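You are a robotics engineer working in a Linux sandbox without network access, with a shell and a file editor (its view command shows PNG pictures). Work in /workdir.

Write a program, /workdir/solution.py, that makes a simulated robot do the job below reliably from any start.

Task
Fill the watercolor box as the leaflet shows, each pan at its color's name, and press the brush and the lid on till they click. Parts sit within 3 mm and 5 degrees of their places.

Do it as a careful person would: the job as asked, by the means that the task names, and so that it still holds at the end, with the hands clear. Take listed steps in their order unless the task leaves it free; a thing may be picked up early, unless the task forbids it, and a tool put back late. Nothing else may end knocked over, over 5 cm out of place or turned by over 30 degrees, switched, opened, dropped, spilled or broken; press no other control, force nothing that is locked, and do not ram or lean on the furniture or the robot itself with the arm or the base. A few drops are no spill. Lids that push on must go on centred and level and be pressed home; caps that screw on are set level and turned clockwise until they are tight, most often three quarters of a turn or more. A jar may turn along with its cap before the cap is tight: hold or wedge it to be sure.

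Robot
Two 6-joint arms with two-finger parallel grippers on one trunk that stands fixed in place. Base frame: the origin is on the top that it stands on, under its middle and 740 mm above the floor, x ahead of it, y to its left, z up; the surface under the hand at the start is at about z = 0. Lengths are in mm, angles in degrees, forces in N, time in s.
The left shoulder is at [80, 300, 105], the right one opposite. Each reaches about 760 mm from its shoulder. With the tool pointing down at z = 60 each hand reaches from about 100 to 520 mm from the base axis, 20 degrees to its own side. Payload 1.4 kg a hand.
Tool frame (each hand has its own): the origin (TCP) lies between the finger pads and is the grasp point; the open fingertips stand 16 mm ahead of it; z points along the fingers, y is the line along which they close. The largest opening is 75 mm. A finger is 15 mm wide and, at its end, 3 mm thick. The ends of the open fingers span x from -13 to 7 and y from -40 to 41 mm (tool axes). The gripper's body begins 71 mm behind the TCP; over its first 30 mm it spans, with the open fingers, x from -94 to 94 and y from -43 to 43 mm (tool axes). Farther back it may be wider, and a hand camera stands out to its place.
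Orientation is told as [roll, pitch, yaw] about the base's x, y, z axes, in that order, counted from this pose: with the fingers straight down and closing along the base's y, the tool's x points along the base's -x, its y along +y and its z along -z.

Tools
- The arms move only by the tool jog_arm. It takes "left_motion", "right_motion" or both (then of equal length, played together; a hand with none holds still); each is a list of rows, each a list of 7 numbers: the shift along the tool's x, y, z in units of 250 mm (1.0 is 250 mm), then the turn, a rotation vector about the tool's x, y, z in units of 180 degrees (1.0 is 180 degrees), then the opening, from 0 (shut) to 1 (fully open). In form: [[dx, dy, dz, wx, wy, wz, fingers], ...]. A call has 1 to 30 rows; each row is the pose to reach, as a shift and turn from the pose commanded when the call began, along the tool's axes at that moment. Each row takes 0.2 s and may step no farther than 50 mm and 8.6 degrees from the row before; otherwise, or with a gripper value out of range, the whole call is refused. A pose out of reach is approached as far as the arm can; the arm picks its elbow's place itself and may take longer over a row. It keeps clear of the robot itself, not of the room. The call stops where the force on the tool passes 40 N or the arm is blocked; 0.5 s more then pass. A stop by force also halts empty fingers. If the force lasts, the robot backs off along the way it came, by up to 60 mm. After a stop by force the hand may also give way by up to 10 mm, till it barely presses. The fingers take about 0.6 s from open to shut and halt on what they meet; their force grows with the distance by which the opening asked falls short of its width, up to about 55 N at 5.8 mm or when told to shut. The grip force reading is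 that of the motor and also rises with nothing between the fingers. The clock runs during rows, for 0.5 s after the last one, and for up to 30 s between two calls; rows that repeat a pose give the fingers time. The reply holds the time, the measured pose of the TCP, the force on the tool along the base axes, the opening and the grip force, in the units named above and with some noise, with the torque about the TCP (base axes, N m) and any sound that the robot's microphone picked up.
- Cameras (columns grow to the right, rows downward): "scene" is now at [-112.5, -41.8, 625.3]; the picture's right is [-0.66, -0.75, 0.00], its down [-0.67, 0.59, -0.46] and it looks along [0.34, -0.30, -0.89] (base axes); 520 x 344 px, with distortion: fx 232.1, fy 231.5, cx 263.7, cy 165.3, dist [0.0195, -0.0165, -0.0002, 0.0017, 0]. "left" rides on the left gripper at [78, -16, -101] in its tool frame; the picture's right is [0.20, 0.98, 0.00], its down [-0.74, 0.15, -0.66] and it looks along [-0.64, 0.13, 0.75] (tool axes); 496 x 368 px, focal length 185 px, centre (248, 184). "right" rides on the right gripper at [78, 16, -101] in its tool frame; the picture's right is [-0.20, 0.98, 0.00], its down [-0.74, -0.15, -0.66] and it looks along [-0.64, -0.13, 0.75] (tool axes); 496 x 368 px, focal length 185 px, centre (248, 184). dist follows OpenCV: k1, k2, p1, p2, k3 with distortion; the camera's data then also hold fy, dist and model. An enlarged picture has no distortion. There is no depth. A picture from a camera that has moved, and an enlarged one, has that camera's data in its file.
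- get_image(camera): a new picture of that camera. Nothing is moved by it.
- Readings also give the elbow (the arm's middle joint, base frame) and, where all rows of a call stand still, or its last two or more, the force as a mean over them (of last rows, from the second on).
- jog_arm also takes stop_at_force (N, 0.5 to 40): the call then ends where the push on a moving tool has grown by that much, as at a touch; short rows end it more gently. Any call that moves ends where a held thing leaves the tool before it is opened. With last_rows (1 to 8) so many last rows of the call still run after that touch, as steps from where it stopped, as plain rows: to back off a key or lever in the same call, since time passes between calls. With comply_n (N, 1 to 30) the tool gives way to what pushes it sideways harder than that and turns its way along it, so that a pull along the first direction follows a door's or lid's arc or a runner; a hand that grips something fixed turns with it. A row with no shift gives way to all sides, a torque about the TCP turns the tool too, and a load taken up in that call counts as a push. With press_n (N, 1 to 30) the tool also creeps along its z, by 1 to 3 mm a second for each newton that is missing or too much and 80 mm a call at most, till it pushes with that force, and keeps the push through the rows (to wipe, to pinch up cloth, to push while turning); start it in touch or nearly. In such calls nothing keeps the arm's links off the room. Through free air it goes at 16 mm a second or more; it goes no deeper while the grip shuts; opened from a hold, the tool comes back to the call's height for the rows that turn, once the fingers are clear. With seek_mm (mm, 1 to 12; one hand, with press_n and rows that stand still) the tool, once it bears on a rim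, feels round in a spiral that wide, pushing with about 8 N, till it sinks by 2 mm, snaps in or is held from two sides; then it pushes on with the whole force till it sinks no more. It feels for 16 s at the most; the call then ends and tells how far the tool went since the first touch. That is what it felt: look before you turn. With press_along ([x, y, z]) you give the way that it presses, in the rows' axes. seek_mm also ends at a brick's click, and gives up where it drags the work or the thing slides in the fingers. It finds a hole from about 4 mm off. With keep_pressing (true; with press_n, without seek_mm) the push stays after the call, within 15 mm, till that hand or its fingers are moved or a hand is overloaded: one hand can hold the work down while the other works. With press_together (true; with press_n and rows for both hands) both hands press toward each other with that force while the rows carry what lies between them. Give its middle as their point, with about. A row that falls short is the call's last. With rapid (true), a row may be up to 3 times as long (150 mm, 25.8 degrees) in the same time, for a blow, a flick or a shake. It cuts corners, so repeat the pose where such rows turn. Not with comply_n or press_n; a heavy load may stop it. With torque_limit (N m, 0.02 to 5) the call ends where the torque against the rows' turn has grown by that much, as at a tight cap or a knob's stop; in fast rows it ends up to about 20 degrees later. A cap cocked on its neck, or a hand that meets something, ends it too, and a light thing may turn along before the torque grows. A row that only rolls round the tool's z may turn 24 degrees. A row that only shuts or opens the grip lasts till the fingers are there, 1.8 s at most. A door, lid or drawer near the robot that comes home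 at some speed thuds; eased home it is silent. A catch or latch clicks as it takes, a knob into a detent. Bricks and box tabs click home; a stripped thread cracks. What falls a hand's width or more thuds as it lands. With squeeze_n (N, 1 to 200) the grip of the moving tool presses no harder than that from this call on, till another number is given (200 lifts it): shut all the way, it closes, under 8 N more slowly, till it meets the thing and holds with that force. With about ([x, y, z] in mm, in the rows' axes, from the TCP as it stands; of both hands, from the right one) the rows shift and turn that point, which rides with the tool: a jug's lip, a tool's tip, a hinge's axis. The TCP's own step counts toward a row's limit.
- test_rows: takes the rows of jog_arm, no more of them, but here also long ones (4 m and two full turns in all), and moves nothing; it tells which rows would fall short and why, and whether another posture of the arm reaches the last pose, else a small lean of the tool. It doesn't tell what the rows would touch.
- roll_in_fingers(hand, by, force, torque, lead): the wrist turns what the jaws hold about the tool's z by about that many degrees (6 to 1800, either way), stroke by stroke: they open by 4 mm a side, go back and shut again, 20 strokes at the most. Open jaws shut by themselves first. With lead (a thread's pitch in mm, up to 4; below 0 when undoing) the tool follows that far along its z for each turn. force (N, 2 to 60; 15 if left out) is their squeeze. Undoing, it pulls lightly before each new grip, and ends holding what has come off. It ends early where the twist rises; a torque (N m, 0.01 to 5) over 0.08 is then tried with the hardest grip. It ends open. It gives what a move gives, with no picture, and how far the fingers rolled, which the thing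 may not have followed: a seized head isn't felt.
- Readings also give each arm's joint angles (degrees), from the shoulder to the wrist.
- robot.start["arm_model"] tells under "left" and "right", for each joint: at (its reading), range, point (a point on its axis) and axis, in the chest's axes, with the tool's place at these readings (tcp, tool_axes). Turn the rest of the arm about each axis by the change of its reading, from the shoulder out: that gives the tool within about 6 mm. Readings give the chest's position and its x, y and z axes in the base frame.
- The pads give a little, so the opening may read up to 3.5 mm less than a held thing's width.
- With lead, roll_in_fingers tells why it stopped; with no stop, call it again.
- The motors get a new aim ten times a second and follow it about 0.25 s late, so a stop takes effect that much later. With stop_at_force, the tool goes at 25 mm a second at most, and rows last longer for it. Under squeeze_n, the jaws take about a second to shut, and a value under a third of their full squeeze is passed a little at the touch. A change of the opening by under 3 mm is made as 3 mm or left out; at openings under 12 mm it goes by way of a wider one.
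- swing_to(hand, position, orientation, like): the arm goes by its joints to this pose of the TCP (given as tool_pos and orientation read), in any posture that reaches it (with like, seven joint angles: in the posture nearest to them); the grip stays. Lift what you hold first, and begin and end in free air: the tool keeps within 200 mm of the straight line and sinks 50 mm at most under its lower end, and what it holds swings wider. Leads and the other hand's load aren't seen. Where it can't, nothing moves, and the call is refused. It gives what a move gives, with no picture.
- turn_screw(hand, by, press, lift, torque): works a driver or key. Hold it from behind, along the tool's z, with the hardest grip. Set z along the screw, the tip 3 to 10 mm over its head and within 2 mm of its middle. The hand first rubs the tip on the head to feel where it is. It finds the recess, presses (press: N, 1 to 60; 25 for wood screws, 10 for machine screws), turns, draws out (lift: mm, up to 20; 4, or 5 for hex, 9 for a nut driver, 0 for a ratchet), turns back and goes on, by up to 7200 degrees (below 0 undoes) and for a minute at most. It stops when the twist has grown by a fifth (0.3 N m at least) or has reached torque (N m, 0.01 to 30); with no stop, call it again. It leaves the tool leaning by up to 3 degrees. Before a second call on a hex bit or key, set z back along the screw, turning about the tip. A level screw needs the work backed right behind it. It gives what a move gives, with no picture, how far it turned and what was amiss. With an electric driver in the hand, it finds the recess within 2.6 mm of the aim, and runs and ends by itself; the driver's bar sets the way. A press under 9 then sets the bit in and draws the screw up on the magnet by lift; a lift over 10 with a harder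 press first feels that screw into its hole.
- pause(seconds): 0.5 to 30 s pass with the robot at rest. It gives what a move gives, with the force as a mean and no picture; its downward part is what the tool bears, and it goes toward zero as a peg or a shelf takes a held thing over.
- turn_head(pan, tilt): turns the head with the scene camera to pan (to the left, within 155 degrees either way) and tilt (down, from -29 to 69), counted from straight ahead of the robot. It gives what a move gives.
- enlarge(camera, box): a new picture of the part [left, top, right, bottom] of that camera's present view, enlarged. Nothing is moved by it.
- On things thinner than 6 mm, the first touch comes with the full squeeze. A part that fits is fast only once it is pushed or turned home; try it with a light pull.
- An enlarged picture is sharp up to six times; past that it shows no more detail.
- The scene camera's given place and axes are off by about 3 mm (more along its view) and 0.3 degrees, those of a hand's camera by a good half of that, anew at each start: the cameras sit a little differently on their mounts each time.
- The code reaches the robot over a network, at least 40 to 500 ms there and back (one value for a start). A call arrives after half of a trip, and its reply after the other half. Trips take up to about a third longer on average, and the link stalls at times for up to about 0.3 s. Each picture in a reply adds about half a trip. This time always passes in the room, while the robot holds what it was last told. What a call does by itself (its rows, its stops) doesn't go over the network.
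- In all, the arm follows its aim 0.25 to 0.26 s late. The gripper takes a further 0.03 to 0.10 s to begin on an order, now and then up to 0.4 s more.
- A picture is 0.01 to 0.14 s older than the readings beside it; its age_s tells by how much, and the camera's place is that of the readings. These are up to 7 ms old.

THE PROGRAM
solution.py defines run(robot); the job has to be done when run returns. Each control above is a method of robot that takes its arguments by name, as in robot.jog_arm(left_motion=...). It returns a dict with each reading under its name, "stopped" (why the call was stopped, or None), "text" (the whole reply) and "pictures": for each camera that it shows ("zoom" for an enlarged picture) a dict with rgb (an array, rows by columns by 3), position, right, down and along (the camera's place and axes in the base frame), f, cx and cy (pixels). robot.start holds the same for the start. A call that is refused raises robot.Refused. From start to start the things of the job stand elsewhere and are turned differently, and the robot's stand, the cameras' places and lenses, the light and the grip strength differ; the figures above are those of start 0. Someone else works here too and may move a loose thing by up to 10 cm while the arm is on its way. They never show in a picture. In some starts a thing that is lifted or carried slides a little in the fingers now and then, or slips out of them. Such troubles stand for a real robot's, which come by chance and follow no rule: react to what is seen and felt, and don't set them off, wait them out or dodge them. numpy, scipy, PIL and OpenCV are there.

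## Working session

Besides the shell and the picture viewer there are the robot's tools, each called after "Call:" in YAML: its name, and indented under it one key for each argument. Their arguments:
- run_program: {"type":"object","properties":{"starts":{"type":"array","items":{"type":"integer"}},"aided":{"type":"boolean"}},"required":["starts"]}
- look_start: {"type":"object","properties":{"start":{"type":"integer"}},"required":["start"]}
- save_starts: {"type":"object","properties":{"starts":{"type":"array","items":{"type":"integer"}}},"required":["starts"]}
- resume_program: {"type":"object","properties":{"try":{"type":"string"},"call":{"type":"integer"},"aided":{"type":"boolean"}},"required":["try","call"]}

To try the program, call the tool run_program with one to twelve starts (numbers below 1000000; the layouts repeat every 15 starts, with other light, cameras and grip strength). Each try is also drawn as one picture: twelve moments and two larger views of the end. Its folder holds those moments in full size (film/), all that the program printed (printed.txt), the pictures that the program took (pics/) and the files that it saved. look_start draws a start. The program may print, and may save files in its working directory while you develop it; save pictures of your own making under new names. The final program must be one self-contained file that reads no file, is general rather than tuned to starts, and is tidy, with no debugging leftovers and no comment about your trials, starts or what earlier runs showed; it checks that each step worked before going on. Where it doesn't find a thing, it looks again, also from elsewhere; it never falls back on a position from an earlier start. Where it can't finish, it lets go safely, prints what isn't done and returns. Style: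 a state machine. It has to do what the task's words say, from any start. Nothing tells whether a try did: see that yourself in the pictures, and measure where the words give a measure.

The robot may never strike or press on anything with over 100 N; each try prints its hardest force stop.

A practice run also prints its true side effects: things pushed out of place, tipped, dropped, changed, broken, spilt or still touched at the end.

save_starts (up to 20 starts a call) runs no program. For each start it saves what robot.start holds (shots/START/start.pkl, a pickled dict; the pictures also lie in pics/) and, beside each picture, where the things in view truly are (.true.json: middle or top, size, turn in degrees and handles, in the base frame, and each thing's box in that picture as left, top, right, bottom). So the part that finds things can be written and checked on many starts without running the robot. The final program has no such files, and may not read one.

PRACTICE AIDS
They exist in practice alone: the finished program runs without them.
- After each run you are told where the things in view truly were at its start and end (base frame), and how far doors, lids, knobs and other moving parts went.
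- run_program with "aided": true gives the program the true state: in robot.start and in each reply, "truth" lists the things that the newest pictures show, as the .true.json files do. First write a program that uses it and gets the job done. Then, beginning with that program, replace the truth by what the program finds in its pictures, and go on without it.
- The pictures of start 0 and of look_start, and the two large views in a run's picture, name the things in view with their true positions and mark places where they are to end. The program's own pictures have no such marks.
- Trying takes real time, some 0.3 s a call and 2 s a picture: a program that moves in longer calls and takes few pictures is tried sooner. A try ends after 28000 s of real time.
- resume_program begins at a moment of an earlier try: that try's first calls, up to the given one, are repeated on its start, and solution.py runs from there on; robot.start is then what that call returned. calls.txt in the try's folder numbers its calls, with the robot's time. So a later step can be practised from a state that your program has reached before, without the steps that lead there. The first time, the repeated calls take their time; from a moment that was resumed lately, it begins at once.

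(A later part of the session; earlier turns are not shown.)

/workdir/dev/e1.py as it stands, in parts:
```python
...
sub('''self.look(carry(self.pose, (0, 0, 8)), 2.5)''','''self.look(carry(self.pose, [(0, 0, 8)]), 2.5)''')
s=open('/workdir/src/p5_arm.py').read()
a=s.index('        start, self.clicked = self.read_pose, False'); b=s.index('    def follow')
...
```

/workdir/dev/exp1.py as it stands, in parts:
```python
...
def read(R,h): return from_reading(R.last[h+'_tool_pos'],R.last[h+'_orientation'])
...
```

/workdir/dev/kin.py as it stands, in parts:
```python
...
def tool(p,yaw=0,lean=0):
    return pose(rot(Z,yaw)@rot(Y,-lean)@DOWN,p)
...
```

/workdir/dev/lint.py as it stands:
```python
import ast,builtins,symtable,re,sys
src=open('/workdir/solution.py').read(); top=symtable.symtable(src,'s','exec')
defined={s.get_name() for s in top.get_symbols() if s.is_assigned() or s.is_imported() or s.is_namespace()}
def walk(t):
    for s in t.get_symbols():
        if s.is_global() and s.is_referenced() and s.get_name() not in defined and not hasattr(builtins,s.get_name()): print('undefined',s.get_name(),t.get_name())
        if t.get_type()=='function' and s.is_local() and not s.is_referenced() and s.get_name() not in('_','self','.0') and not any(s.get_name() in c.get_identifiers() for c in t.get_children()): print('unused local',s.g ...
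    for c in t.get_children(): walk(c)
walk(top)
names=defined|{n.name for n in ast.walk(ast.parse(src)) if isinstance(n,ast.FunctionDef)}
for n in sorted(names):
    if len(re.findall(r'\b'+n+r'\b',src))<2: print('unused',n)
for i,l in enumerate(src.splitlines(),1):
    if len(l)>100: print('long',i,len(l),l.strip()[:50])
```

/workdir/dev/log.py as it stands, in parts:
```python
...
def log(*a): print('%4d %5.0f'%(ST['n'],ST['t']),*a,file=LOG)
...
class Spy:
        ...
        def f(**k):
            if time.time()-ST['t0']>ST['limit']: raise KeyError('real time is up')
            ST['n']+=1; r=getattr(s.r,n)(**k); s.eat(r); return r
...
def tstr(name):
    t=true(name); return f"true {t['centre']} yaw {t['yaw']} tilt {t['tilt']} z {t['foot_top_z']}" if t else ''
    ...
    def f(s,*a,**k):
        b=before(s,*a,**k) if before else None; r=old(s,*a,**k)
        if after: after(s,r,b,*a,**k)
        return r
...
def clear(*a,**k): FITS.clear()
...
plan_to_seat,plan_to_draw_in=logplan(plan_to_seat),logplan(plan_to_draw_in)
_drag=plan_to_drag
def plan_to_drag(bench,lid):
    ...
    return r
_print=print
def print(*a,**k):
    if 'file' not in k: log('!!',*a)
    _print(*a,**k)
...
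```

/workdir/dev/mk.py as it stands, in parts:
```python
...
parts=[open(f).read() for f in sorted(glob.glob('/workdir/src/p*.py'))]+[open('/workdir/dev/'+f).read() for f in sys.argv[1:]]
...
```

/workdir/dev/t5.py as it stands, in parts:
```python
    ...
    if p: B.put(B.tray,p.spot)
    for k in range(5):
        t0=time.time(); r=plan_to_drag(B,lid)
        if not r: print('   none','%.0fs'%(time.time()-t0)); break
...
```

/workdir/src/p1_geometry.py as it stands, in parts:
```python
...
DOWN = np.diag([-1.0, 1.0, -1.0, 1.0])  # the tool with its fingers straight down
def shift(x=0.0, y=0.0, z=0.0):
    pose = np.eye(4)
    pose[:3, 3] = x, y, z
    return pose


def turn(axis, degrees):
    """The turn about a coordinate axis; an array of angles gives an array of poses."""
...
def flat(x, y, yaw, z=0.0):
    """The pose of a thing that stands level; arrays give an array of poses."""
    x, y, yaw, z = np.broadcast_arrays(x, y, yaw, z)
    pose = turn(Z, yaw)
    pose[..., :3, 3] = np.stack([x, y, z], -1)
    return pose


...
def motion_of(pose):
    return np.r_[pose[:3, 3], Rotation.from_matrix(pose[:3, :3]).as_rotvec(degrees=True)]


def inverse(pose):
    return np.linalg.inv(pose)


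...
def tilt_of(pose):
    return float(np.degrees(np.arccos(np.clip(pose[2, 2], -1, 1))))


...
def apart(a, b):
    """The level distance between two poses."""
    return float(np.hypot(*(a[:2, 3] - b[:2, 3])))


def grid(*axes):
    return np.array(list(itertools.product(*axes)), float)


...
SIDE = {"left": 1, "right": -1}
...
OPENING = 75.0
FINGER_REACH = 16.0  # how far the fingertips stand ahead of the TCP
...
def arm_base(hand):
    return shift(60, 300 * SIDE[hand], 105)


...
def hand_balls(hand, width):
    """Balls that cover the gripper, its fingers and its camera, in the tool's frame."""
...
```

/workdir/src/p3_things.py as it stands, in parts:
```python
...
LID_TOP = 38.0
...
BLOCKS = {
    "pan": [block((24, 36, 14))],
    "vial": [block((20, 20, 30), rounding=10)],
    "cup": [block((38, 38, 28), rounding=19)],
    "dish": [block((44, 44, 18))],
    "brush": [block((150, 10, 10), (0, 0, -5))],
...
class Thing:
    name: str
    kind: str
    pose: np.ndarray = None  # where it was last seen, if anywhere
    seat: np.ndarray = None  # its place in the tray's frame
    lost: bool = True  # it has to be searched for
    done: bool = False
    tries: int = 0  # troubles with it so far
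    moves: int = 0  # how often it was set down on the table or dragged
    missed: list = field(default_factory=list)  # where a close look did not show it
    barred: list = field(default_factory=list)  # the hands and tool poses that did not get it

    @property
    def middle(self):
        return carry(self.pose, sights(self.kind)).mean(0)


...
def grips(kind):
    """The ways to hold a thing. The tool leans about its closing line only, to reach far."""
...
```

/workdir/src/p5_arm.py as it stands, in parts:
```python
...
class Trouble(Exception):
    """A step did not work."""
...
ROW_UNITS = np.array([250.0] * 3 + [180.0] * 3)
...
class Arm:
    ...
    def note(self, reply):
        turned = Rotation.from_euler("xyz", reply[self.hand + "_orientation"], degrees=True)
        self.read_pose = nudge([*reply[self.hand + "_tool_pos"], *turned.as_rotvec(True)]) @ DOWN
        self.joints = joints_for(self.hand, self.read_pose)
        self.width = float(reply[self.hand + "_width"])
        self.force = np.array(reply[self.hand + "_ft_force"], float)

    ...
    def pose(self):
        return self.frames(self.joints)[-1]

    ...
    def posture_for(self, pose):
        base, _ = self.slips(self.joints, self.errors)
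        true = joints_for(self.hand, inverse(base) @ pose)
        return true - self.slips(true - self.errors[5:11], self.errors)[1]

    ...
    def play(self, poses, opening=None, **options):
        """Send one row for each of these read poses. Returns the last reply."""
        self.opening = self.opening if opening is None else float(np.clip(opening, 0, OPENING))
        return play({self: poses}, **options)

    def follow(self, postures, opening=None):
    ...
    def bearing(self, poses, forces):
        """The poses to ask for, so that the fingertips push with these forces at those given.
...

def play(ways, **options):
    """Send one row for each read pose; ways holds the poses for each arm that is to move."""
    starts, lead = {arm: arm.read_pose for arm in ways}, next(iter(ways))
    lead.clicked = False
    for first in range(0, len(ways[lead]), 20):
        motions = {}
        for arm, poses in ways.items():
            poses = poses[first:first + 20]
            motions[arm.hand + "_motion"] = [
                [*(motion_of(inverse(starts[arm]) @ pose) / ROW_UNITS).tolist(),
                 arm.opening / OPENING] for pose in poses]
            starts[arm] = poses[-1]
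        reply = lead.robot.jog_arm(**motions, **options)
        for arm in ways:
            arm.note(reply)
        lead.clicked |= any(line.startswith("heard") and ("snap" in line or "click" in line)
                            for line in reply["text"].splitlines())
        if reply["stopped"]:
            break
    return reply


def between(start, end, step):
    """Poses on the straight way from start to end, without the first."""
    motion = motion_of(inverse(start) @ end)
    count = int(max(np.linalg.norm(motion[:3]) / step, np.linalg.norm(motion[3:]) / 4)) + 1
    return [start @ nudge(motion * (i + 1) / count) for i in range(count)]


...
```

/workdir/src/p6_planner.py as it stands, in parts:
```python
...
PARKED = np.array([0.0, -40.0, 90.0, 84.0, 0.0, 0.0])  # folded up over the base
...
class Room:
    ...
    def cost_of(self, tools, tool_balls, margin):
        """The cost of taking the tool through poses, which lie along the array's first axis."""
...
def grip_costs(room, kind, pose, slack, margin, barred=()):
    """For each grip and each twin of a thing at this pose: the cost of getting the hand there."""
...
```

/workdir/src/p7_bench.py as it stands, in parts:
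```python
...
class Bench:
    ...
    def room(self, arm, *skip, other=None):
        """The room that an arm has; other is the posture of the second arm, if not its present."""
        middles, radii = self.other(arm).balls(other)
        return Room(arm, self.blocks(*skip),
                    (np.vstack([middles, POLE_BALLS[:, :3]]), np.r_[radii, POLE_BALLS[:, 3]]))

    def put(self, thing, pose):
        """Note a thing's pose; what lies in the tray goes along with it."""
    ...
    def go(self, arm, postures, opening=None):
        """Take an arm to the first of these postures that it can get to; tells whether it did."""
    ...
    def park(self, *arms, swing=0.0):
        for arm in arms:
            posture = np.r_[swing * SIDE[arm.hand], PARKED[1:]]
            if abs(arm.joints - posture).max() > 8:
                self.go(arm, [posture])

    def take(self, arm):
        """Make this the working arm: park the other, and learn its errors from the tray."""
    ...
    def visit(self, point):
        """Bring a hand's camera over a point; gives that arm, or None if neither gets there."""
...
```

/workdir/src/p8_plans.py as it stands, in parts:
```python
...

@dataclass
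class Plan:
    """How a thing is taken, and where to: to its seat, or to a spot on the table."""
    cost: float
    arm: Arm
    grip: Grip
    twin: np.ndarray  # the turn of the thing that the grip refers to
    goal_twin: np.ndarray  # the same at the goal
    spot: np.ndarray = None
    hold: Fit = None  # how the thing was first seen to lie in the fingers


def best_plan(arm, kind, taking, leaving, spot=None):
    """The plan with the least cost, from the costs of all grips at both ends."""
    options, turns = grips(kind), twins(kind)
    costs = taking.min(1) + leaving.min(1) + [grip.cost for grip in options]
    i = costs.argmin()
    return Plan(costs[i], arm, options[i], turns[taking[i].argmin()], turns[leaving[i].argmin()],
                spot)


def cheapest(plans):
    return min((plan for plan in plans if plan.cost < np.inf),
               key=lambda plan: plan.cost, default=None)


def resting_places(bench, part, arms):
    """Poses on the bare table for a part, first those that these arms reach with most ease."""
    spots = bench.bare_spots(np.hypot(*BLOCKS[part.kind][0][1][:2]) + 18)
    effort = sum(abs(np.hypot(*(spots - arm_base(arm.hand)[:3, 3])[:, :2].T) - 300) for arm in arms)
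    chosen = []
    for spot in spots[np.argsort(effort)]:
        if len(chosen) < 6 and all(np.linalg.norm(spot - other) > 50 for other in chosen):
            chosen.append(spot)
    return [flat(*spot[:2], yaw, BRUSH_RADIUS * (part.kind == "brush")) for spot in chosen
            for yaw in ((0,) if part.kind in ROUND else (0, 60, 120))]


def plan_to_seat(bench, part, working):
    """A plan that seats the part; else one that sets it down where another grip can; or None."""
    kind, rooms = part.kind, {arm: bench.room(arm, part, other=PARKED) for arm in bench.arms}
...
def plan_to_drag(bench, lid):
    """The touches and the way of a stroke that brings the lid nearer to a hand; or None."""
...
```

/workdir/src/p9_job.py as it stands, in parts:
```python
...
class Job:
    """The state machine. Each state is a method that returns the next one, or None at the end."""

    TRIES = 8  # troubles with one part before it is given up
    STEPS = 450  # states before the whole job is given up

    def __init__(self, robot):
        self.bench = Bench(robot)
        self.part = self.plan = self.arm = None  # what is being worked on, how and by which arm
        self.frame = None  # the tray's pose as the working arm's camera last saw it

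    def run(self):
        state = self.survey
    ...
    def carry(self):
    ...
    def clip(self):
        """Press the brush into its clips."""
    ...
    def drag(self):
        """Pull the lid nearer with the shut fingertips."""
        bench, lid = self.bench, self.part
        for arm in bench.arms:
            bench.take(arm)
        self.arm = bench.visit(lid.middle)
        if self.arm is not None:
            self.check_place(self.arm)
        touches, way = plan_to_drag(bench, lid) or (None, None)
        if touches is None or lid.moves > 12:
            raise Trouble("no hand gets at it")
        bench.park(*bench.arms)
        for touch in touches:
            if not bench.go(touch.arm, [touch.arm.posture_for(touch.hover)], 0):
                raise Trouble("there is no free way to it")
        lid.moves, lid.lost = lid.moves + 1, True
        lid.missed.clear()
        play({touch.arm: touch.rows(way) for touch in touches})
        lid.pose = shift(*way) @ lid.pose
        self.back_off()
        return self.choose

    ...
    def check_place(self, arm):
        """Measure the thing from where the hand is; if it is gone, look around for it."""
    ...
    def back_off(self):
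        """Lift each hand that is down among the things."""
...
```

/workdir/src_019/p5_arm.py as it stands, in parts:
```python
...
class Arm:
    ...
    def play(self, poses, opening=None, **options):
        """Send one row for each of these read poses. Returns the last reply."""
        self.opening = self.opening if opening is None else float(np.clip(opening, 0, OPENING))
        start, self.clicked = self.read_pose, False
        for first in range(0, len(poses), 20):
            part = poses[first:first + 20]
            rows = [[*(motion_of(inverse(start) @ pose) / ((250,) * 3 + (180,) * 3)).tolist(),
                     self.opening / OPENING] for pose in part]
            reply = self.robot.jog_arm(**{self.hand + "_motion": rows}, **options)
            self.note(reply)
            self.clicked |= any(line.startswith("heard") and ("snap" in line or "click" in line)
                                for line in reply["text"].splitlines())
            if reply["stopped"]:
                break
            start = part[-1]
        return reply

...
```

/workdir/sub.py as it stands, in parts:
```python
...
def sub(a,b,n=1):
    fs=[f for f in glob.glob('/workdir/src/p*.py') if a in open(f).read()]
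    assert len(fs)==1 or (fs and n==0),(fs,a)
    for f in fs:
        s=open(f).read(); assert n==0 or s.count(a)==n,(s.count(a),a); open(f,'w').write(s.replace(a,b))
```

```bash
cd /workdir; python3 - <<'EOF'
s=open('src/p8_plans.py').read()
s=s[:s.index('@dataclass\nclass Touch')]+'''@dataclass
class Stroke:
    """How the shut fingertips move the lid: they bear on it along push, and go along way."""
    cost: float
    arm: Arm
    tool: np.ndarray
    push: np.ndarray  # a unit vector
    way: np.ndarray

    @property
    def hover(self):
        return shift(*(0, 0, 25) - 12 * self.push) @ self.tool

    def rows(self):
        """The read poses for coming down, building up the push, moving and easing off."""
        length = np.linalg.norm(self.way)
        force = (12 * self.push + 3.5 * self.way / length) * -self.push[2]
        count = int(length / 6) + 1
        pushes = np.r_[0, 0, 0, np.linspace(0, 1, 7), np.ones(count + 1), 0.75, 0.5, 0.25, 0, 0, 0]
        backs = np.r_[12, 12, 6, np.zeros(count + 12), 6, 12]
        lifts = np.r_[12, np.zeros(len(pushes) - 1)]
        shares = np.clip((np.arange(len(pushes)) - 9) / count, 0, 1)
        poses = [shift(*self.way * share - back * self.push + (0, 0, lift)) @ self.tool
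                 for share, back, lift in zip(shares, backs, lifts)]
        return self.arm.bearing(poses, np.outer(pushes, force))


def best_stroke(bench, arm, points, costs, push, way):
    """The easiest stroke from one of these points on the lid, each of which has its cost."""
    if push[2] < 0:  # on its top, the fingers have to stand steep to get a hold
        asides, leans, rolls = grid((0,), (0, 15, 25, 33, 40), (90, -90)).T
    else:
        asides, leans, rolls = grid((0, 15, -15, 30, -30), (45, 55, 62), (90, -90)).T
    x, y, z = points.T[..., None]
    base = arm_base(arm.hand)
    tools = (flat(x, y, np.degrees(np.arctan2(y - base[1, 3], x - base[0, 3])) + asides, z)
             @ turn(Y, -leans) @ turn(Z, rolls) @ DOWN @ shift(z=-FINGER_REACH))
    balls, hover = hand_balls(arm.hand, 0), Stroke(0, arm, tools, push, way).hover
    coming = bench.room(arm, other=PARKED).cost_of(
        np.array([hover, shift(*-12 * push) @ tools]), balls, 0)
    moving = bench.room(arm, bench.parts[-1], other=PARKED).cost_of(
        np.array([shift(*way * share) @ tools for share in (0, 0.5, 1)]), balls, 4)
    costs = costs[:, None] + coming / 2 + moving + (leans / 25) ** 2 * -push[2]
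    return Stroke(costs.min(), arm, tools.reshape(-1, 4, 4)[costs.argmin()], push, way)


def plan_to_pull(bench, lid):
    """A stroke on the lid's top toward a place where a hand can grip its handle; or None."""
    rooms = [bench.room(arm, lid, other=PARKED) for arm in bench.arms]
    ease, slides = np.array([[grip.cost] for grip in grips("lid")]), bench.slides(lid)
    goals = (pose for pose in slides
             if any((grip_costs(room, "lid", pose, 12, 5) + ease).min() < 3.5 for room in rooms))
    nearest = sorted(slides, key=lambda pose: min(apart(pose, arm_base(hand)) for hand in SIDE))
    spots = grid(np.linspace(-112, 112, 15), np.linspace(-52, 52, 7), (LID_TOP,))
    spots = spots[(abs(spots[:, :2]) > (60, 30)).any(1)]
    points, insets = carry(lid.pose, spots), (BLOCKS["lid"][0][1] - abs(spots))[:, :2].min(1)
    for goal in itertools.chain(itertools.islice(goals, 0, 40, 8), nearest[:3]):
        whole = (goal - lid.pose)[:3, 3]
        length = np.linalg.norm(whole)
        levers = abs(np.cross(points - lid.pose[:3, 3], whole)[:, 2]) / max(length, 1)
        costs = levers / 40 + np.maximum(30 - insets, 0) / 5
        for most in (130, 60) if length > 20 else ():
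            stroke = cheapest(best_stroke(bench, arm, points, costs, np.array([0, 0, -1]),
                                          whole * min(1.1, most / length)) for arm in bench.arms)
            if stroke is not None:
                return stroke
    return None


def plan_to_swing(bench, lid):
    """A slanting push on one of the lid's walls that swings a corner nearer; or None."""
    half, strokes = BLOCKS["lid"][0][1], []
    for arm, (across, along) in itertools.product(bench.arms, ((X, Y), (Y, X))):
        base = carry(inverse(lid.pose), arm_base(arm.hand)[:3, 3])
        corner = carry(lid.pose, np.sign(base) * half * (1, 1, 0)) + (0, 0, 20)
        push, slant = (lid.pose[:3, axis] * np.sign(base[axis]) for axis in (across, along))
        way, insets = 50 * slant - 45 * push, np.array([55, 45, 35, 25])
        if np.linalg.norm(corner + way - arm_base(arm.hand)[:3, 3]) < np.linalg.norm(
                corner - arm_base(arm.hand)[:3, 3]) - 8:
            points = corner - np.outer(insets, slant)
            strokes.append(best_stroke(bench, arm, points, -insets / 20, -push, way))
    return cheapest(strokes)
'''
open('src/p8_plans.py','w').write(s)
from sub import sub
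sub('''        bench, lid = self.bench, self.part
        for arm in bench.arms:
            bench.take(arm)
        self.arm = bench.visit(lid.middle)
        if self.arm is not None:
            self.check_place(self.arm)
        touches, way = plan_to_drag(bench, lid) or (None, None)
        if touches is None or lid.moves > 12:
            raise Trouble("no hand gets at it")
        bench.park(*bench.arms)
        for touch in touches:
            if not bench.go(touch.arm, [touch.arm.posture_for(touch.hover)], 0):
                raise Trouble("there is no free way to it")
        lid.moves, lid.lost = lid.moves + 1, True
        lid.missed.clear()
        play({touch.arm: touch.rows(way) for touch in touches})
        lid.pose = shift(*way) @ lid.pose
        self.back_off()
''','''        bench, lid = self.bench, self.part
        self.arm = bench.visit(lid.middle)
        if self.arm is not None:
            self.check_place(self.arm)
        stroke = plan_to_pull(bench, lid) or plan_to_swing(bench, lid)
        if stroke is None or self.strokes == self.STROKES:
            raise Trouble("no hand gets at it")
        self.arm = arm = stroke.arm
        bench.take(arm)
        if not bench.go(arm, [arm.posture_for(stroke.hover)], 0):
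            raise Trouble("there is no free way to it")
        self.strokes += 1
        lid.lost, lid.missed = True, []
        arm.play(stroke.rows())
        self.back_off()
''')
sub('''    STEPS = 450 ''','''    STROKES = 14  # of the fingertips on a lid that lies too far off
    STEPS = 450 ''')
sub('''        self.frame = None  # the tray's pose as the working arm's camera last saw it
''','''        self.frame = None  # the tray's pose as the working arm's camera last saw it
        self.strokes = 0
''')
sub("# how often it was set down on the table or dragged","# how often it was set down elsewhere on the table")
s=open('src/p5_arm.py').read()
a=s.index('def play(ways'); b=s.index('def between(')
s=s[:a]+s[b:]
s=s.replace('''        return play({self: poses}, **options)
''','''        start, self.clicked = self.read_pose, False
        for first in range(0, len(poses), 20):
            rows = [[*(motion_of(inverse(start) @ pose) / ROW_UNITS).tolist(),
                     self.opening / OPENING] for pose in poses[first:first + 20]]
            reply = self.robot.jog_arm(**{self.hand + "_motion": rows}, **options)
            self.note(reply)
            self.clicked |= any(line.startswith("heard") and ("snap" in line or "click" in line)
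                                for line in reply["text"].splitlines())
            if reply["stopped"]:
                break
            start = poses[first + len(rows) - 1]
        return reply
''')
open('src/p5_arm.py','w').write(s)
s=open('dev/log.py').read()
a=s.index('_drag=plan_to_drag'); b=s.index('_print=print')
s=s[:a]+'''def logstroke(f):
    def g(bench,lid):
        t=f(bench,lid)
        if t: log('  stroke',f.__name__,t.way,f'{t.arm.hand} c{t.cost:.1f} at {carry(inverse(lid.pose)@t.tool,(0,0,16))} lean {180-tilt_of(t.tool):.0f} q {t.arm.posture_for(t.tool).round()}',tstr('lid'))
        return t
    return g
plan_to_pull,plan_to_swing=logstroke(plan_to_pull),logstroke(plan_to_swing)
'''+s[b:]
open('dev/log.py','w').write(s)
s=open('dev/t5.py').read()
a=s.index('        t0=time.time(); r=plan_to_drag'); b=s.index('        c={}')
s=s[:a]+'''        t0=time.time(); t=plan_to_pull(B,lid) or plan_to_swing(B,lid)
        if not t: print('   none','%.0fs'%(time.time()-t0)); break
        print('   lid',lid.pose[:2,3],'way',t.way,f'{t.arm.hand} c{t.cost:.1f} at {carry(inverse(lid.pose)@t.tool,(0,0,16))} lean {180-tilt_of(t.tool):.0f} q {t.arm.posture_for(t.tool).round()}','%.0fs'%(time.time()-t0))
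        t.rows(); c=shift(*t.tool[:2,3])
        B.put(lid,shift(*t.way*.9)@c@turn(Z,-12*(t.push[2]==0))@inverse(c)@lid.pose)
'''+s[b:]
open('dev/t5.py','w').write(s.replace('range(5)','range(7)'))
EOF
cd dev; python3 t5.py; python3 mk.py; python3 lint.py | grep -v "unused local"; python3 mk.py log.py
```

```text
1 tray [533. 147.] -15 ('left', np.float64(4.9), array([240.,   0.]), 25) 1s
   lid [697. 395.] way [-85.14 -98.24   0.  ] left c3.1 at [ 0.   34.67 38.  ] lean 40 q [ 1. 46. 70. 24. -3. 86.] 1s
   lid [620.37 306.58] way [-44.41 -51.24   0.  ] left c0.5 at [ 0.   34.67 38.  ] lean 15 q [-7. 50. 50. 64. -1. 85.] 1s
   ok [580.4  260.47] {'left': (np.float64(3.9), 25), 'right': (np.float64(inf), 0)}
2 tray [ 485. -132.] -109 ('right', np.float64(2.4), array([240.,   0.]), 10) 0s
   lid [ 796. -121.] way [-129.58  -10.43    0.  ] right c3.8 at [-96.    34.67  38.  ] lean 40 q [ 7. 59. 47. 34. -3. 86.] 1s
   lid [ 679.38 -130.39] way [-129.58  -10.43    0.  ] right c1.4 at [-48.    34.67  38.  ] lean 25 q [10. 51. 53. 51. -2. 85.] 1s
   ok [ 562.75 -139.78] {'left': (np.float64(inf), 0), 'right': (np.float64(3.5), 25)}
4 tray [503. -43.] 3 ('right', np.float64(6.3), array([240.,   0.]), 25) 1s
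   lid [785. -20.] way [-44.14  50.76   0.  ] right c-2.6 at [-130.5   15.5   20. ] lean 55 q [ 8. 63. 53.  8. -4. 87.] 1s
   lid [771.43  13.66] way [-91.44 -92.41   0.  ] right c5.1 at [-112.   52.   38.] lean 40 q [ 24.  60.  43.  36.   3. -86.] 0s
   lid [689.13 -69.5 ] way [-124.57  -37.19    0.  ] right c2.0 at [-32.    34.67  38.  ] lean 33 q [15. 54. 52. 42. -3. 86.] 1s
   ok [ 577.02 -102.97] {'left': (np.float64(inf), 0), 'right': (np.float64(13.0), 35)}
6 tray [ 508. -145.] 74 ('right', np.float64(4.4), array([240.,   0.]), 20) 1s
   lid [ 785. -134.] way [-126.85  -28.46    0.  ] right c2.8 at [ 80.   -34.67  38.  ] lean 40 q [ 8. 57. 50. 33. -3. 86.] 1s
   lid [ 670.84 -159.62] way [-99.92 -22.42   0.  ] right c0.5 at [ 80.   -34.67  38.  ] lean 15 q [ 8. 50. 51. 64. -1. 85.] 1s
   ok [ 580.91 -179.8 ] {'left': (np.float64(inf), 0), 'right': (np.float64(3.7), 25)}
7 tray [ 523. -121.] 143 ('right', np.float64(2.9), array([240.,   0.]), 10) 1s
   lid [776.  21.] way [-46.74  48.38   0.  ] right c-2.6 at [-130.5   15.5   20. ] lean 55 q [11. 66. 48. 11. -4. 87.] 1s
   none 2s
10 tray [457. -87.] -108 ('right', np.float64(2.4), array([240.,   0.]), 10) 0s
   lid [752.  42.] way [-117.15  -56.36    0.  ] left c3.1 at [-96.   -17.33  38.  ] lean 40 q [-21.  60.  44.  36.   3. -86.] 1s
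   lid [646.57  -8.73] way [-117.15  -56.36    0.  ] right c1.2 at [-96.   -34.67  38.  ] lean 25 q [21. 42. 69. 44. -2. 85.] 1s
   ok [541.14 -59.45] {'left': (np.float64(inf), 0), 'right': (np.float64(3.6), 25)}
unused tilt_of
unused wrap
long 525 101 edges += [loop((22.8, 2.53), (x, BAR_ROWS[side], D
long 858 111 face, inner, outer = (carry(LEAFLET_SHEET @ shift(
long 1239 101 """The poses, in its seat's frame, that take a par
```

Call:
run_program:
  starts: [0,1,2,4,7,11]
  aided: true

```text
start 0: the program ran to its end; ended at 606 s after 396 calls; force stops 0; side effects: none; picture: runs/022_start0/film.png
truly, at the start (base frame, mm): watercolor tray middle [293.0, -309.0, 14.0], turned -90.0 degrees; yellow paint pan middle [185.0, 10.0, 7.0], turned -116.0 degrees; orange paint pan middle [109.0, -27.0, 7.0], turned -58.0 degrees; red paint pan middle [260.0, -6.0, 7.0], turned 47.0 degrees; pink paint pan middle [267.0, 71.0, 7.0], turned 133.0 degrees; purple paint pan middle [109.0, 43.0, 7.0], turned 160.0 degrees; blue paint pan middle [439.0, -116.0, 7.0], turned -81.0 degrees; teal paint pan middle [318.0, -84.0, 7.0], turned -160.0 degrees; green paint pan middle [189.0, -204.0, 7.0], turned 171.0 degrees; brown paint pan middle [224.0, -95.0, 7.0], turned 74.0 degrees; black paint pan middle [372.0, -134.0, 7.0], turned -128.0 degrees; amber vial middle [147.0, -271.0, 15.0], turned 74.0 degrees; steel water cup middle [432.0, -270.0, 14.0], turned -76.0 degrees; square mixing dish middle [419.0, 50.0, 9.0], turned -57.0 degrees; travel brush middle [430.0, -419.0, 17.0], turned -75.0 degrees; clear lid middle [208.0, -689.0, 30.0], turned 37.0 degrees
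truly, at the end (base frame, mm): watercolor tray middle [293.0, -309.0, 14.0], turned -90.0 degrees; yellow paint pan middle [323.0, -207.0, 15.0], turned 90.0 degrees; orange paint pan middle [323.0, -236.0, 15.0], turned -90.0 degrees; red paint pan middle [324.0, -265.0, 15.0], turned 90.0 degrees; pink paint pan middle [323.0, -294.0, 15.0], turned 90.0 degrees; purple paint pan middle [323.0, -322.0, 15.0], turned 90.0 degrees; blue paint pan middle [262.0, -207.0, 15.0], turned 90.0 degrees; teal paint pan middle [262.0, -236.0, 15.0], turned 90.0 degrees; green paint pan middle [261.0, -265.0, 15.0], turned -90.0 degrees; brown paint pan middle [262.0, -294.0, 15.0], turned -90.0 degrees; black paint pan middle [262.0, -323.0, 15.0], turned 90.0 degrees; amber vial middle [328.0, -361.0, 23.0], turned 59.0 degrees; steel water cup middle [324.0, -407.0, 22.0], turned -105.0 degrees; square mixing dish middle [263.0, -404.0, 17.0], turned -90.0 degrees; travel brush middle [292.0, -273.0, 23.0], turned -90.0 degrees; clear lid middle [293.0, -309.0, 38.0], turned 90.0 degrees
The box is filled and closed.
real 998 sim 606

start 1: the program ran to its end; ended at 629 s after 534 calls; force stops 0; side effects: none; picture: runs/022_start1/film.png
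truly, at the start (base frame, mm): watercolor tray middle [533.0, 147.0, 14.0], turned -15.0 degrees; yellow paint pan middle [248.0, 9.0, 7.0], turned 32.0 degrees; orange paint pan middle [467.0, -32.0, 7.0], turned 101.0 degrees; red paint pan middle [98.0, 9.0, 7.0], turned 53.0 degrees; pink paint pan middle [295.0, -72.0, 7.0], turned -159.0 degrees; purple paint pan middle [327.0, -157.0, 7.0], turned 27.0 degrees; blue paint pan middle [213.0, 189.0, 7.0], turned 10.0 degrees; teal paint pan middle [263.0, 118.0, 7.0], turned 28.0 degrees; green paint pan middle [298.0, 66.0, 7.0], turned -28.0 degrees; brown paint pan middle [368.0, 61.0, 7.0], turned 154.0 degrees; black paint pan middle [135.0, 199.0, 7.0], turned -26.0 degrees; amber vial middle [526.0, 386.0, 15.0], turned 61.0 degrees; steel water cup middle [292.0, 225.0, 14.0], turned -165.0 degrees; square mixing dish middle [109.0, 130.0, 9.0], turned -3.0 degrees; travel brush middle [385.0, 310.0, 17.0], turned 68.0 degrees; clear lid middle [697.0, 395.0, 30.0], turned 143.0 degrees
truly, at the end (base frame, mm): watercolor tray middle [259.0, 6.0, 14.0], turned -17.0 degrees; yellow paint pan middle [170.0, 66.0, 15.0], turned -17.0 degrees; orange paint pan middle [198.0, 57.0, 15.0], turned 163.0 degrees; red paint pan middle [225.0, 49.0, 15.0], turned 163.0 degrees; pink paint pan middle [253.0, 41.0, 15.0], turned 163.0 degrees; purple paint pan middle [281.0, 32.0, 15.0], turned -17.0 degrees; blue paint pan middle [152.0, 6.0, 15.0], turned -17.0 degrees; teal paint pan middle [180.0, -2.0, 15.0], turned 163.0 degrees; green paint pan middle [207.0, -11.0, 15.0], turned -17.0 degrees; brown paint pan middle [235.0, -19.0, 15.0], turned -17.0 degrees; black paint pan middle [263.0, -27.0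, 15.0], turned -17.0 degrees; amber vial middle [319.0, 25.0, 23.0], turned 26.0 degrees; steel water cup middle [362.0, 7.0, 22.0], turned 177.0 degrees; square mixing dish middle [342.0, -50.0, 17.0], turned -17.0 degrees; travel brush middle [224.0, 17.0, 23.0], turned -17.0 degrees; clear lid middle [259.0, 6.0, 38.0], turned 163.0 degrees
vial: it does not sit in its place
The box is filled and closed.
real 1165 sim 629

start 2: the program ran to its end; ended at 806 s after 603 calls; force stops 0; side effects: none; picture: runs/022_start2/film.png
truly, at the start (base frame, mm): watercolor tray middle [485.0, -132.0, 14.0], turned -109.0 degrees; yellow paint pan middle [235.0, -24.0, 7.0], turned -7.0 degrees; orange paint pan middle [328.0, -46.0, 7.0], turned 171.0 degrees; red paint pan middle [123.0, -8.0, 7.0], turned -13.0 degrees; pink paint pan middle [208.0, 88.0, 7.0], turned 2.0 degrees; purple paint pan middle [89.0, -90.0, 7.0], turned -86.0 degrees; blue paint pan middle [436.0, 77.0, 7.0], turned -9.0 degrees; teal paint pan middle [338.0, 113.0, 7.0], turned -14.0 degrees; green paint pan middle [338.0, 41.0, 7.0], turned -179.0 degrees; brown paint pan middle [282.0, -152.0, 7.0], turned -16.0 degrees; black paint pan middle [183.0, -22.0, 7.0], turned -10.0 degrees; amber vial middle [199.0, 209.0, 15.0], turned -163.0 degrees; steel water cup middle [435.0, 134.0, 14.0], turned 83.0 degrees; square mixing dish middle [250.0, 278.0, 9.0], turned 98.0 degrees; travel brush middle [566.0, 114.0, 17.0], turned 23.0 degrees; clear lid middle [796.0, -121.0, 30.0], turned 50.0 degrees
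truly, at the end (base frame, mm): watercolor tray middle [485.0, -132.0, 14.0], turned -109.0 degrees; yellow paint pan middle [549.0, -47.0, 15.0], turned 71.0 degrees; orange paint pan middle [539.0, -74.0, 15.0], turned 70.0 degrees; red paint pan middle [529.0, -101.0, 15.0], turned -109.0 degrees; pink paint pan middle [519.0, -129.0, 15.0], turned -109.0 degrees; purple paint pan middle [510.0, -156.0, 15.0], turned -109.0 degrees; blue paint pan middle [490.0, -26.0, 15.0], turned 70.0 degrees; teal paint pan middle [480.0, -53.0, 15.0], turned -110.0 degrees; green paint pan middle [471.0, -80.0, 15.0], turned -110.0 degrees; brown paint pan middle [461.0, -107.0, 15.0], turned -109.0 degrees; black paint pan middle [451.0, -135.0, 15.0], turned 70.0 degrees; amber vial middle [501.0, -193.0, 23.0], turned 132.0 degrees; steel water cup middle [481.0, -236.0, 22.0], turned 48.0 degrees; square mixing dish middle [426.0, -212.0, 17.0], turned -19.0 degrees; travel brush middle [566.0, 114.0, 17.0], turned 23.0 degrees; clear lid middle [796.0, -121.0, 30.0], turned 50.0 degrees
brush: it is not where it was
brush: it is not where it was
brush: it is not where it was
brush: it, or the tray, is nowhere to be seen
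brush: it is not where it was
brush: it is not where it was
Not done: brush, lid
real 1458 sim 806

start 4: the program ran to its end; ended at 714 s after 491 calls; force stops 0; side effects: none; picture: runs/022_start4/film.png
truly, at the start (base frame, mm): watercolor tray middle [503.0, -43.0, 14.0], turned 3.0 degrees; yellow paint pan middle [261.0, 21.0, 7.0], turned 17.0 degrees; orange paint pan middle [255.0, -67.0, 7.0], turned -18.0 degrees; red paint pan middle [92.0, 121.0, 7.0], turned -107.0 degrees; pink paint pan middle [166.0, 50.0, 7.0], turned 99.0 degrees; purple paint pan middle [213.0, -175.0, 7.0], turned 117.0 degrees; blue paint pan middle [377.0, 112.0, 7.0], turned -41.0 degrees; teal paint pan middle [298.0, 92.0, 7.0], turned 89.0 degrees; green paint pan middle [321.0, -53.0, 7.0], turned -34.0 degrees; brown paint pan middle [334.0, -215.0, 7.0], turned -112.0 degrees; black paint pan middle [316.0, 41.0, 7.0], turned -18.0 degrees; amber vial middle [285.0, 137.0, 15.0], turned 15.0 degrees; steel water cup middle [420.0, -163.0, 14.0], turned -75.0 degrees; square mixing dish middle [105.0, -48.0, 9.0], turned 77.0 degrees; travel brush middle [605.0, 118.0, 17.0], turned -29.0 degrees; clear lid middle [785.0, -20.0, 30.0], turned 83.0 degrees
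truly, at the end (base frame, mm): watercolor tray middle [555.0, -1.0, 14.0], turned 2.0 degrees; yellow paint pan middle [452.0, 26.0, 15.0], turned 2.0 degrees; orange paint pan middle [481.0, 27.0, 15.0], turned 2.0 degrees; red paint pan middle [510.0, 28.0, 15.0], turned 2.0 degrees; pink paint pan middle [539.0, 29.0, 15.0], turned 2.0 degrees; purple paint pan middle [568.0, 30.0, 15.0], turned -177.0 degrees; blue paint pan middle [455.0, -37.0, 15.0], turned 2.0 degrees; teal paint pan middle [483.0, -35.0, 15.0], turned 2.0 degrees; green paint pan middle [513.0, -34.0, 15.0], turned 2.0 degrees; brown paint pan middle [542.0, -33.0, 15.0], turned -178.0 degrees; black paint pan middle [571.0, -32.0, 15.0], turned 2.0 degrees; amber vial middle [607.0, 35.0, 23.0], turned 18.0 degrees; steel water cup middle [420.0, -163.0, 14.0], turned -75.0 degrees; square mixing dish middle [105.0, -48.0, 9.0], turned 77.0 degrees; travel brush middle [507.0, -4.0, 26.0], turned 3.0 degrees; clear lid middle [785.0, -20.0, 30.0], turned 83.0 degrees
orange: the right arm does not reach there
orange: the right arm does not reach there
red: the fingers did not get down beside it
teal: the tray does not show
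teal: the tray does not show
vial: the left arm does not reach there
dish: no hand gets at it
dish: no hand gets at it
dish: no hand gets at it
dish: no hand gets at it
dish: no hand gets at it
dish: no hand gets at it
dish: no hand gets at it
dish: no hand gets at it
cup: no hand gets at it
cup: no hand gets at it
cup: no hand gets at it
cup: no hand gets at it
cup: no hand gets at it
cup: no hand gets at it
cup: no hand gets at it
cup: no hand gets at it
brush: it does not click into its clips
Not done: dish, cup, brush, lid
real 1255 sim 714

start 7: the program ran to its end; ended at 94 s after 48 calls; force stops 0; side effects: wc orange is still touched; picture: runs/022_start7/film.png
truly, at the start (base frame, mm): watercolor tray middle [523.0, -121.0, 14.0], turned 143.0 degrees; yellow paint pan middle [376.0, 64.0, 7.0], turned 63.0 degrees; orange paint pan middle [234.0, -151.0, 7.0], turned -157.0 degrees; red paint pan middle [167.0, 48.0, 7.0], turned -19.0 degrees; pink paint pan middle [103.0, -20.0, 7.0], turned -11.0 degrees; purple paint pan middle [179.0, -262.0, 7.0], turned -75.0 degrees; blue paint pan middle [347.0, 121.0, 7.0], turned 167.0 degrees; teal paint pan middle [219.0, 57.0, 7.0], turned -28.0 degrees; green paint pan middle [313.0, 46.0, 7.0], turned -6.0 degrees; brown paint pan middle [341.0, -29.0, 7.0], turned 95.0 degrees; black paint pan middle [208.0, -20.0, 7.0], turned -34.0 degrees; amber vial middle [273.0, -14.0, 15.0], turned -178.0 degrees; steel water cup middle [464.0, 87.0, 14.0], turned 91.0 degrees; square mixing dish middle [267.0, 239.0, 9.0], turned -10.0 degrees; travel brush middle [576.0, 102.0, 17.0], turned -30.0 degrees; clear lid middle [776.0, 21.0, 30.0], turned 86.0 degrees
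truly, at the end (base frame, mm): watercolor tray middle [523.0, -121.0, 14.0], turned 143.0 degrees; yellow paint pan middle [376.0, 64.0, 7.0], turned 63.0 degrees; orange paint pan middle [567.0, -194.0, 70.0], turned 144.0 degrees; red paint pan middle [167.0, 48.0, 7.0], turned -19.0 degrees; pink paint pan middle [103.0, -20.0, 7.0], turned -11.0 degrees; purple paint pan middle [179.0, -262.0, 7.0], turned -75.0 degrees; blue paint pan middle [347.0, 121.0, 7.0], turned 167.0 degrees; teal paint pan middle [219.0, 57.0, 7.0], turned -28.0 degrees; green paint pan middle [313.0, 46.0, 7.0], turned -6.0 degrees; brown paint pan middle [341.0, -29.0, 7.0], turned 95.0 degrees; black paint pan middle [208.0, -20.0, 7.0], turned -34.0 degrees; amber vial middle [273.0, -14.0, 15.0], turned -178.0 degrees; steel water cup middle [464.0, 87.0, 14.0], turned 91.0 degrees; square mixing dish middle [267.0, 239.0, 9.0], turned -10.0 degrees; travel brush middle [576.0, 102.0, 17.0], turned -30.0 degrees; clear lid middle [776.0, 21.0, 30.0], turned 86.0 degrees
orange: the tray does not show
orange: there is no free way to carry it
orange: there is no free way to carry it
orange: there is no free way to carry it
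orange: there is no free way to carry it
orange: there is no free way to carry it
orange: there is no free way to carry it
orange: there is no free way to carry it
orange: there is no free way to carry it
orange: there is no free way to carry it
orange: there is no free way to carry it
orange: there is no free way to carry it
orange: there is no free way to carry it
orange: there is no free way to carry it
orange: there is no free way to carry it
orange: there is no free way to carry it
orange: there is no free way to carry it
  r = _umath_linalg.det(a, signature=signature)
Traceback (most recent call last):
  File "solution.py", line 2196, in run
    job.run()
    ~~~~~~~^^
  File "solution.py", line 1795, in run
    self.finish()
    ~~~~~~~~~~~^^
  File "solution.py", line 2149, in f
    b=before(s,*a,**k) if before else None; r=old(s,*a,**k)
                                              ~~~^^^^^^^^^^
  File "solution.py", line 2034, in finish
    arm.play(between(arm.read_pose, down, 5), stop_at_force=15)
             ~~~~~~~^^^^^^^^^^^^^^^^^^^^^^^^
  File "solution.py", line 1064, in between
    motion = motion_of(inverse(start) @ end)
  File "solution.py", line 64, in motion_of
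    return np.r_[pose[:3, 3], Rotation.from_matrix(pose[:3, :3]).as_rotvec(degrees=True)]
                              ~~~~~~~~~~~~~~~~~~~~^^^^^^^^^^^^^^
  File "scipy/spatial/transform/_rotation.pyx", line 1159, in scipy.spatial.transform._rotation.Rotation.from_matrix
numpy.linalg.LinAlgError: SVD did not converge

real 211 sim 89

start 11: the program ran to its end; ended at 594 s after 578 calls; force stops 0; side effects: none; picture: runs/022_start11/film.png
truly, at the start (base frame, mm): watercolor tray middle [256.0, -292.0, 14.0], turned -86.0 degrees; yellow paint pan middle [227.0, -57.0, 7.0], turned 153.0 degrees; orange paint pan middle [82.0, -42.0, 7.0], turned 38.0 degrees; red paint pan middle [400.0, 115.0, 7.0], turned -55.0 degrees; pink paint pan middle [256.0, 31.0, 7.0], turned 140.0 degrees; purple paint pan middle [129.0, 75.0, 7.0], turned 88.0 degrees; blue paint pan middle [439.0, -167.0, 7.0], turned -82.0 degrees; teal paint pan middle [377.0, -110.0, 7.0], turned -92.0 degrees; green paint pan middle [315.0, -97.0, 7.0], turned 73.0 degrees; brown paint pan middle [87.0, -144.0, 7.0], turned 121.0 degrees; black paint pan middle [491.0, -84.0, 7.0], turned -80.0 degrees; amber vial middle [173.0, -460.0, 15.0], turned 103.0 degrees; steel water cup middle [390.0, -296.0, 14.0], turned -65.0 degrees; square mixing dish middle [434.0, -13.0, 9.0], turned 170.0 degrees; travel brush middle [399.0, -409.0, 17.0], turned -62.0 degrees; clear lid middle [161.0, -663.0, 30.0], turned -24.0 degrees
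truly, at the end (base frame, mm): watercolor tray middle [248.0, -320.0, 20.0], turned 9.0 degrees; yellow paint pan middle [144.0, -296.0, 23.0], turned -163.0 degrees; orange paint pan middle [175.0, -297.0, 25.0], turned 39.0 degrees; red paint pan middle [200.0, -296.0, 18.0], turned 9.0 degrees; pink paint pan middle [228.0, -292.0, 18.0], turned -171.0 degrees; purple paint pan middle [257.0, -287.0, 18.0], turned 9.0 degrees; blue paint pan middle [140.0, -379.0, 32.0], turned 8.0 degrees; teal paint pan middle [165.0, -359.0, 30.0], turned 2.0 degrees; green paint pan middle [209.0, -357.0, 25.0], turned 9.0 degrees; brown paint pan middle [237.0, -352.0, 25.0], turned -171.0 degrees; black paint pan middle [266.0, -348.0, 25.0], turned -171.0 degrees; amber vial middle [294.0, -277.0, 26.0], turned -121.0 degrees; steel water cup middle [340.0, -273.0, 25.0], turned -6.0 degrees; square mixing dish middle [345.0, -334.0, 30.0], turned -171.0 degrees; travel brush middle [212.0, -325.0, 29.0], turned 9.0 degrees; clear lid middle [247.0, -317.0, 45.0], turned 9.0 degrees
orange: the tray does not show
lid: it does not sit in its place
lid: the tray does not show
lid: the tray does not show
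Not done: lid
real 1295 sim 594
```

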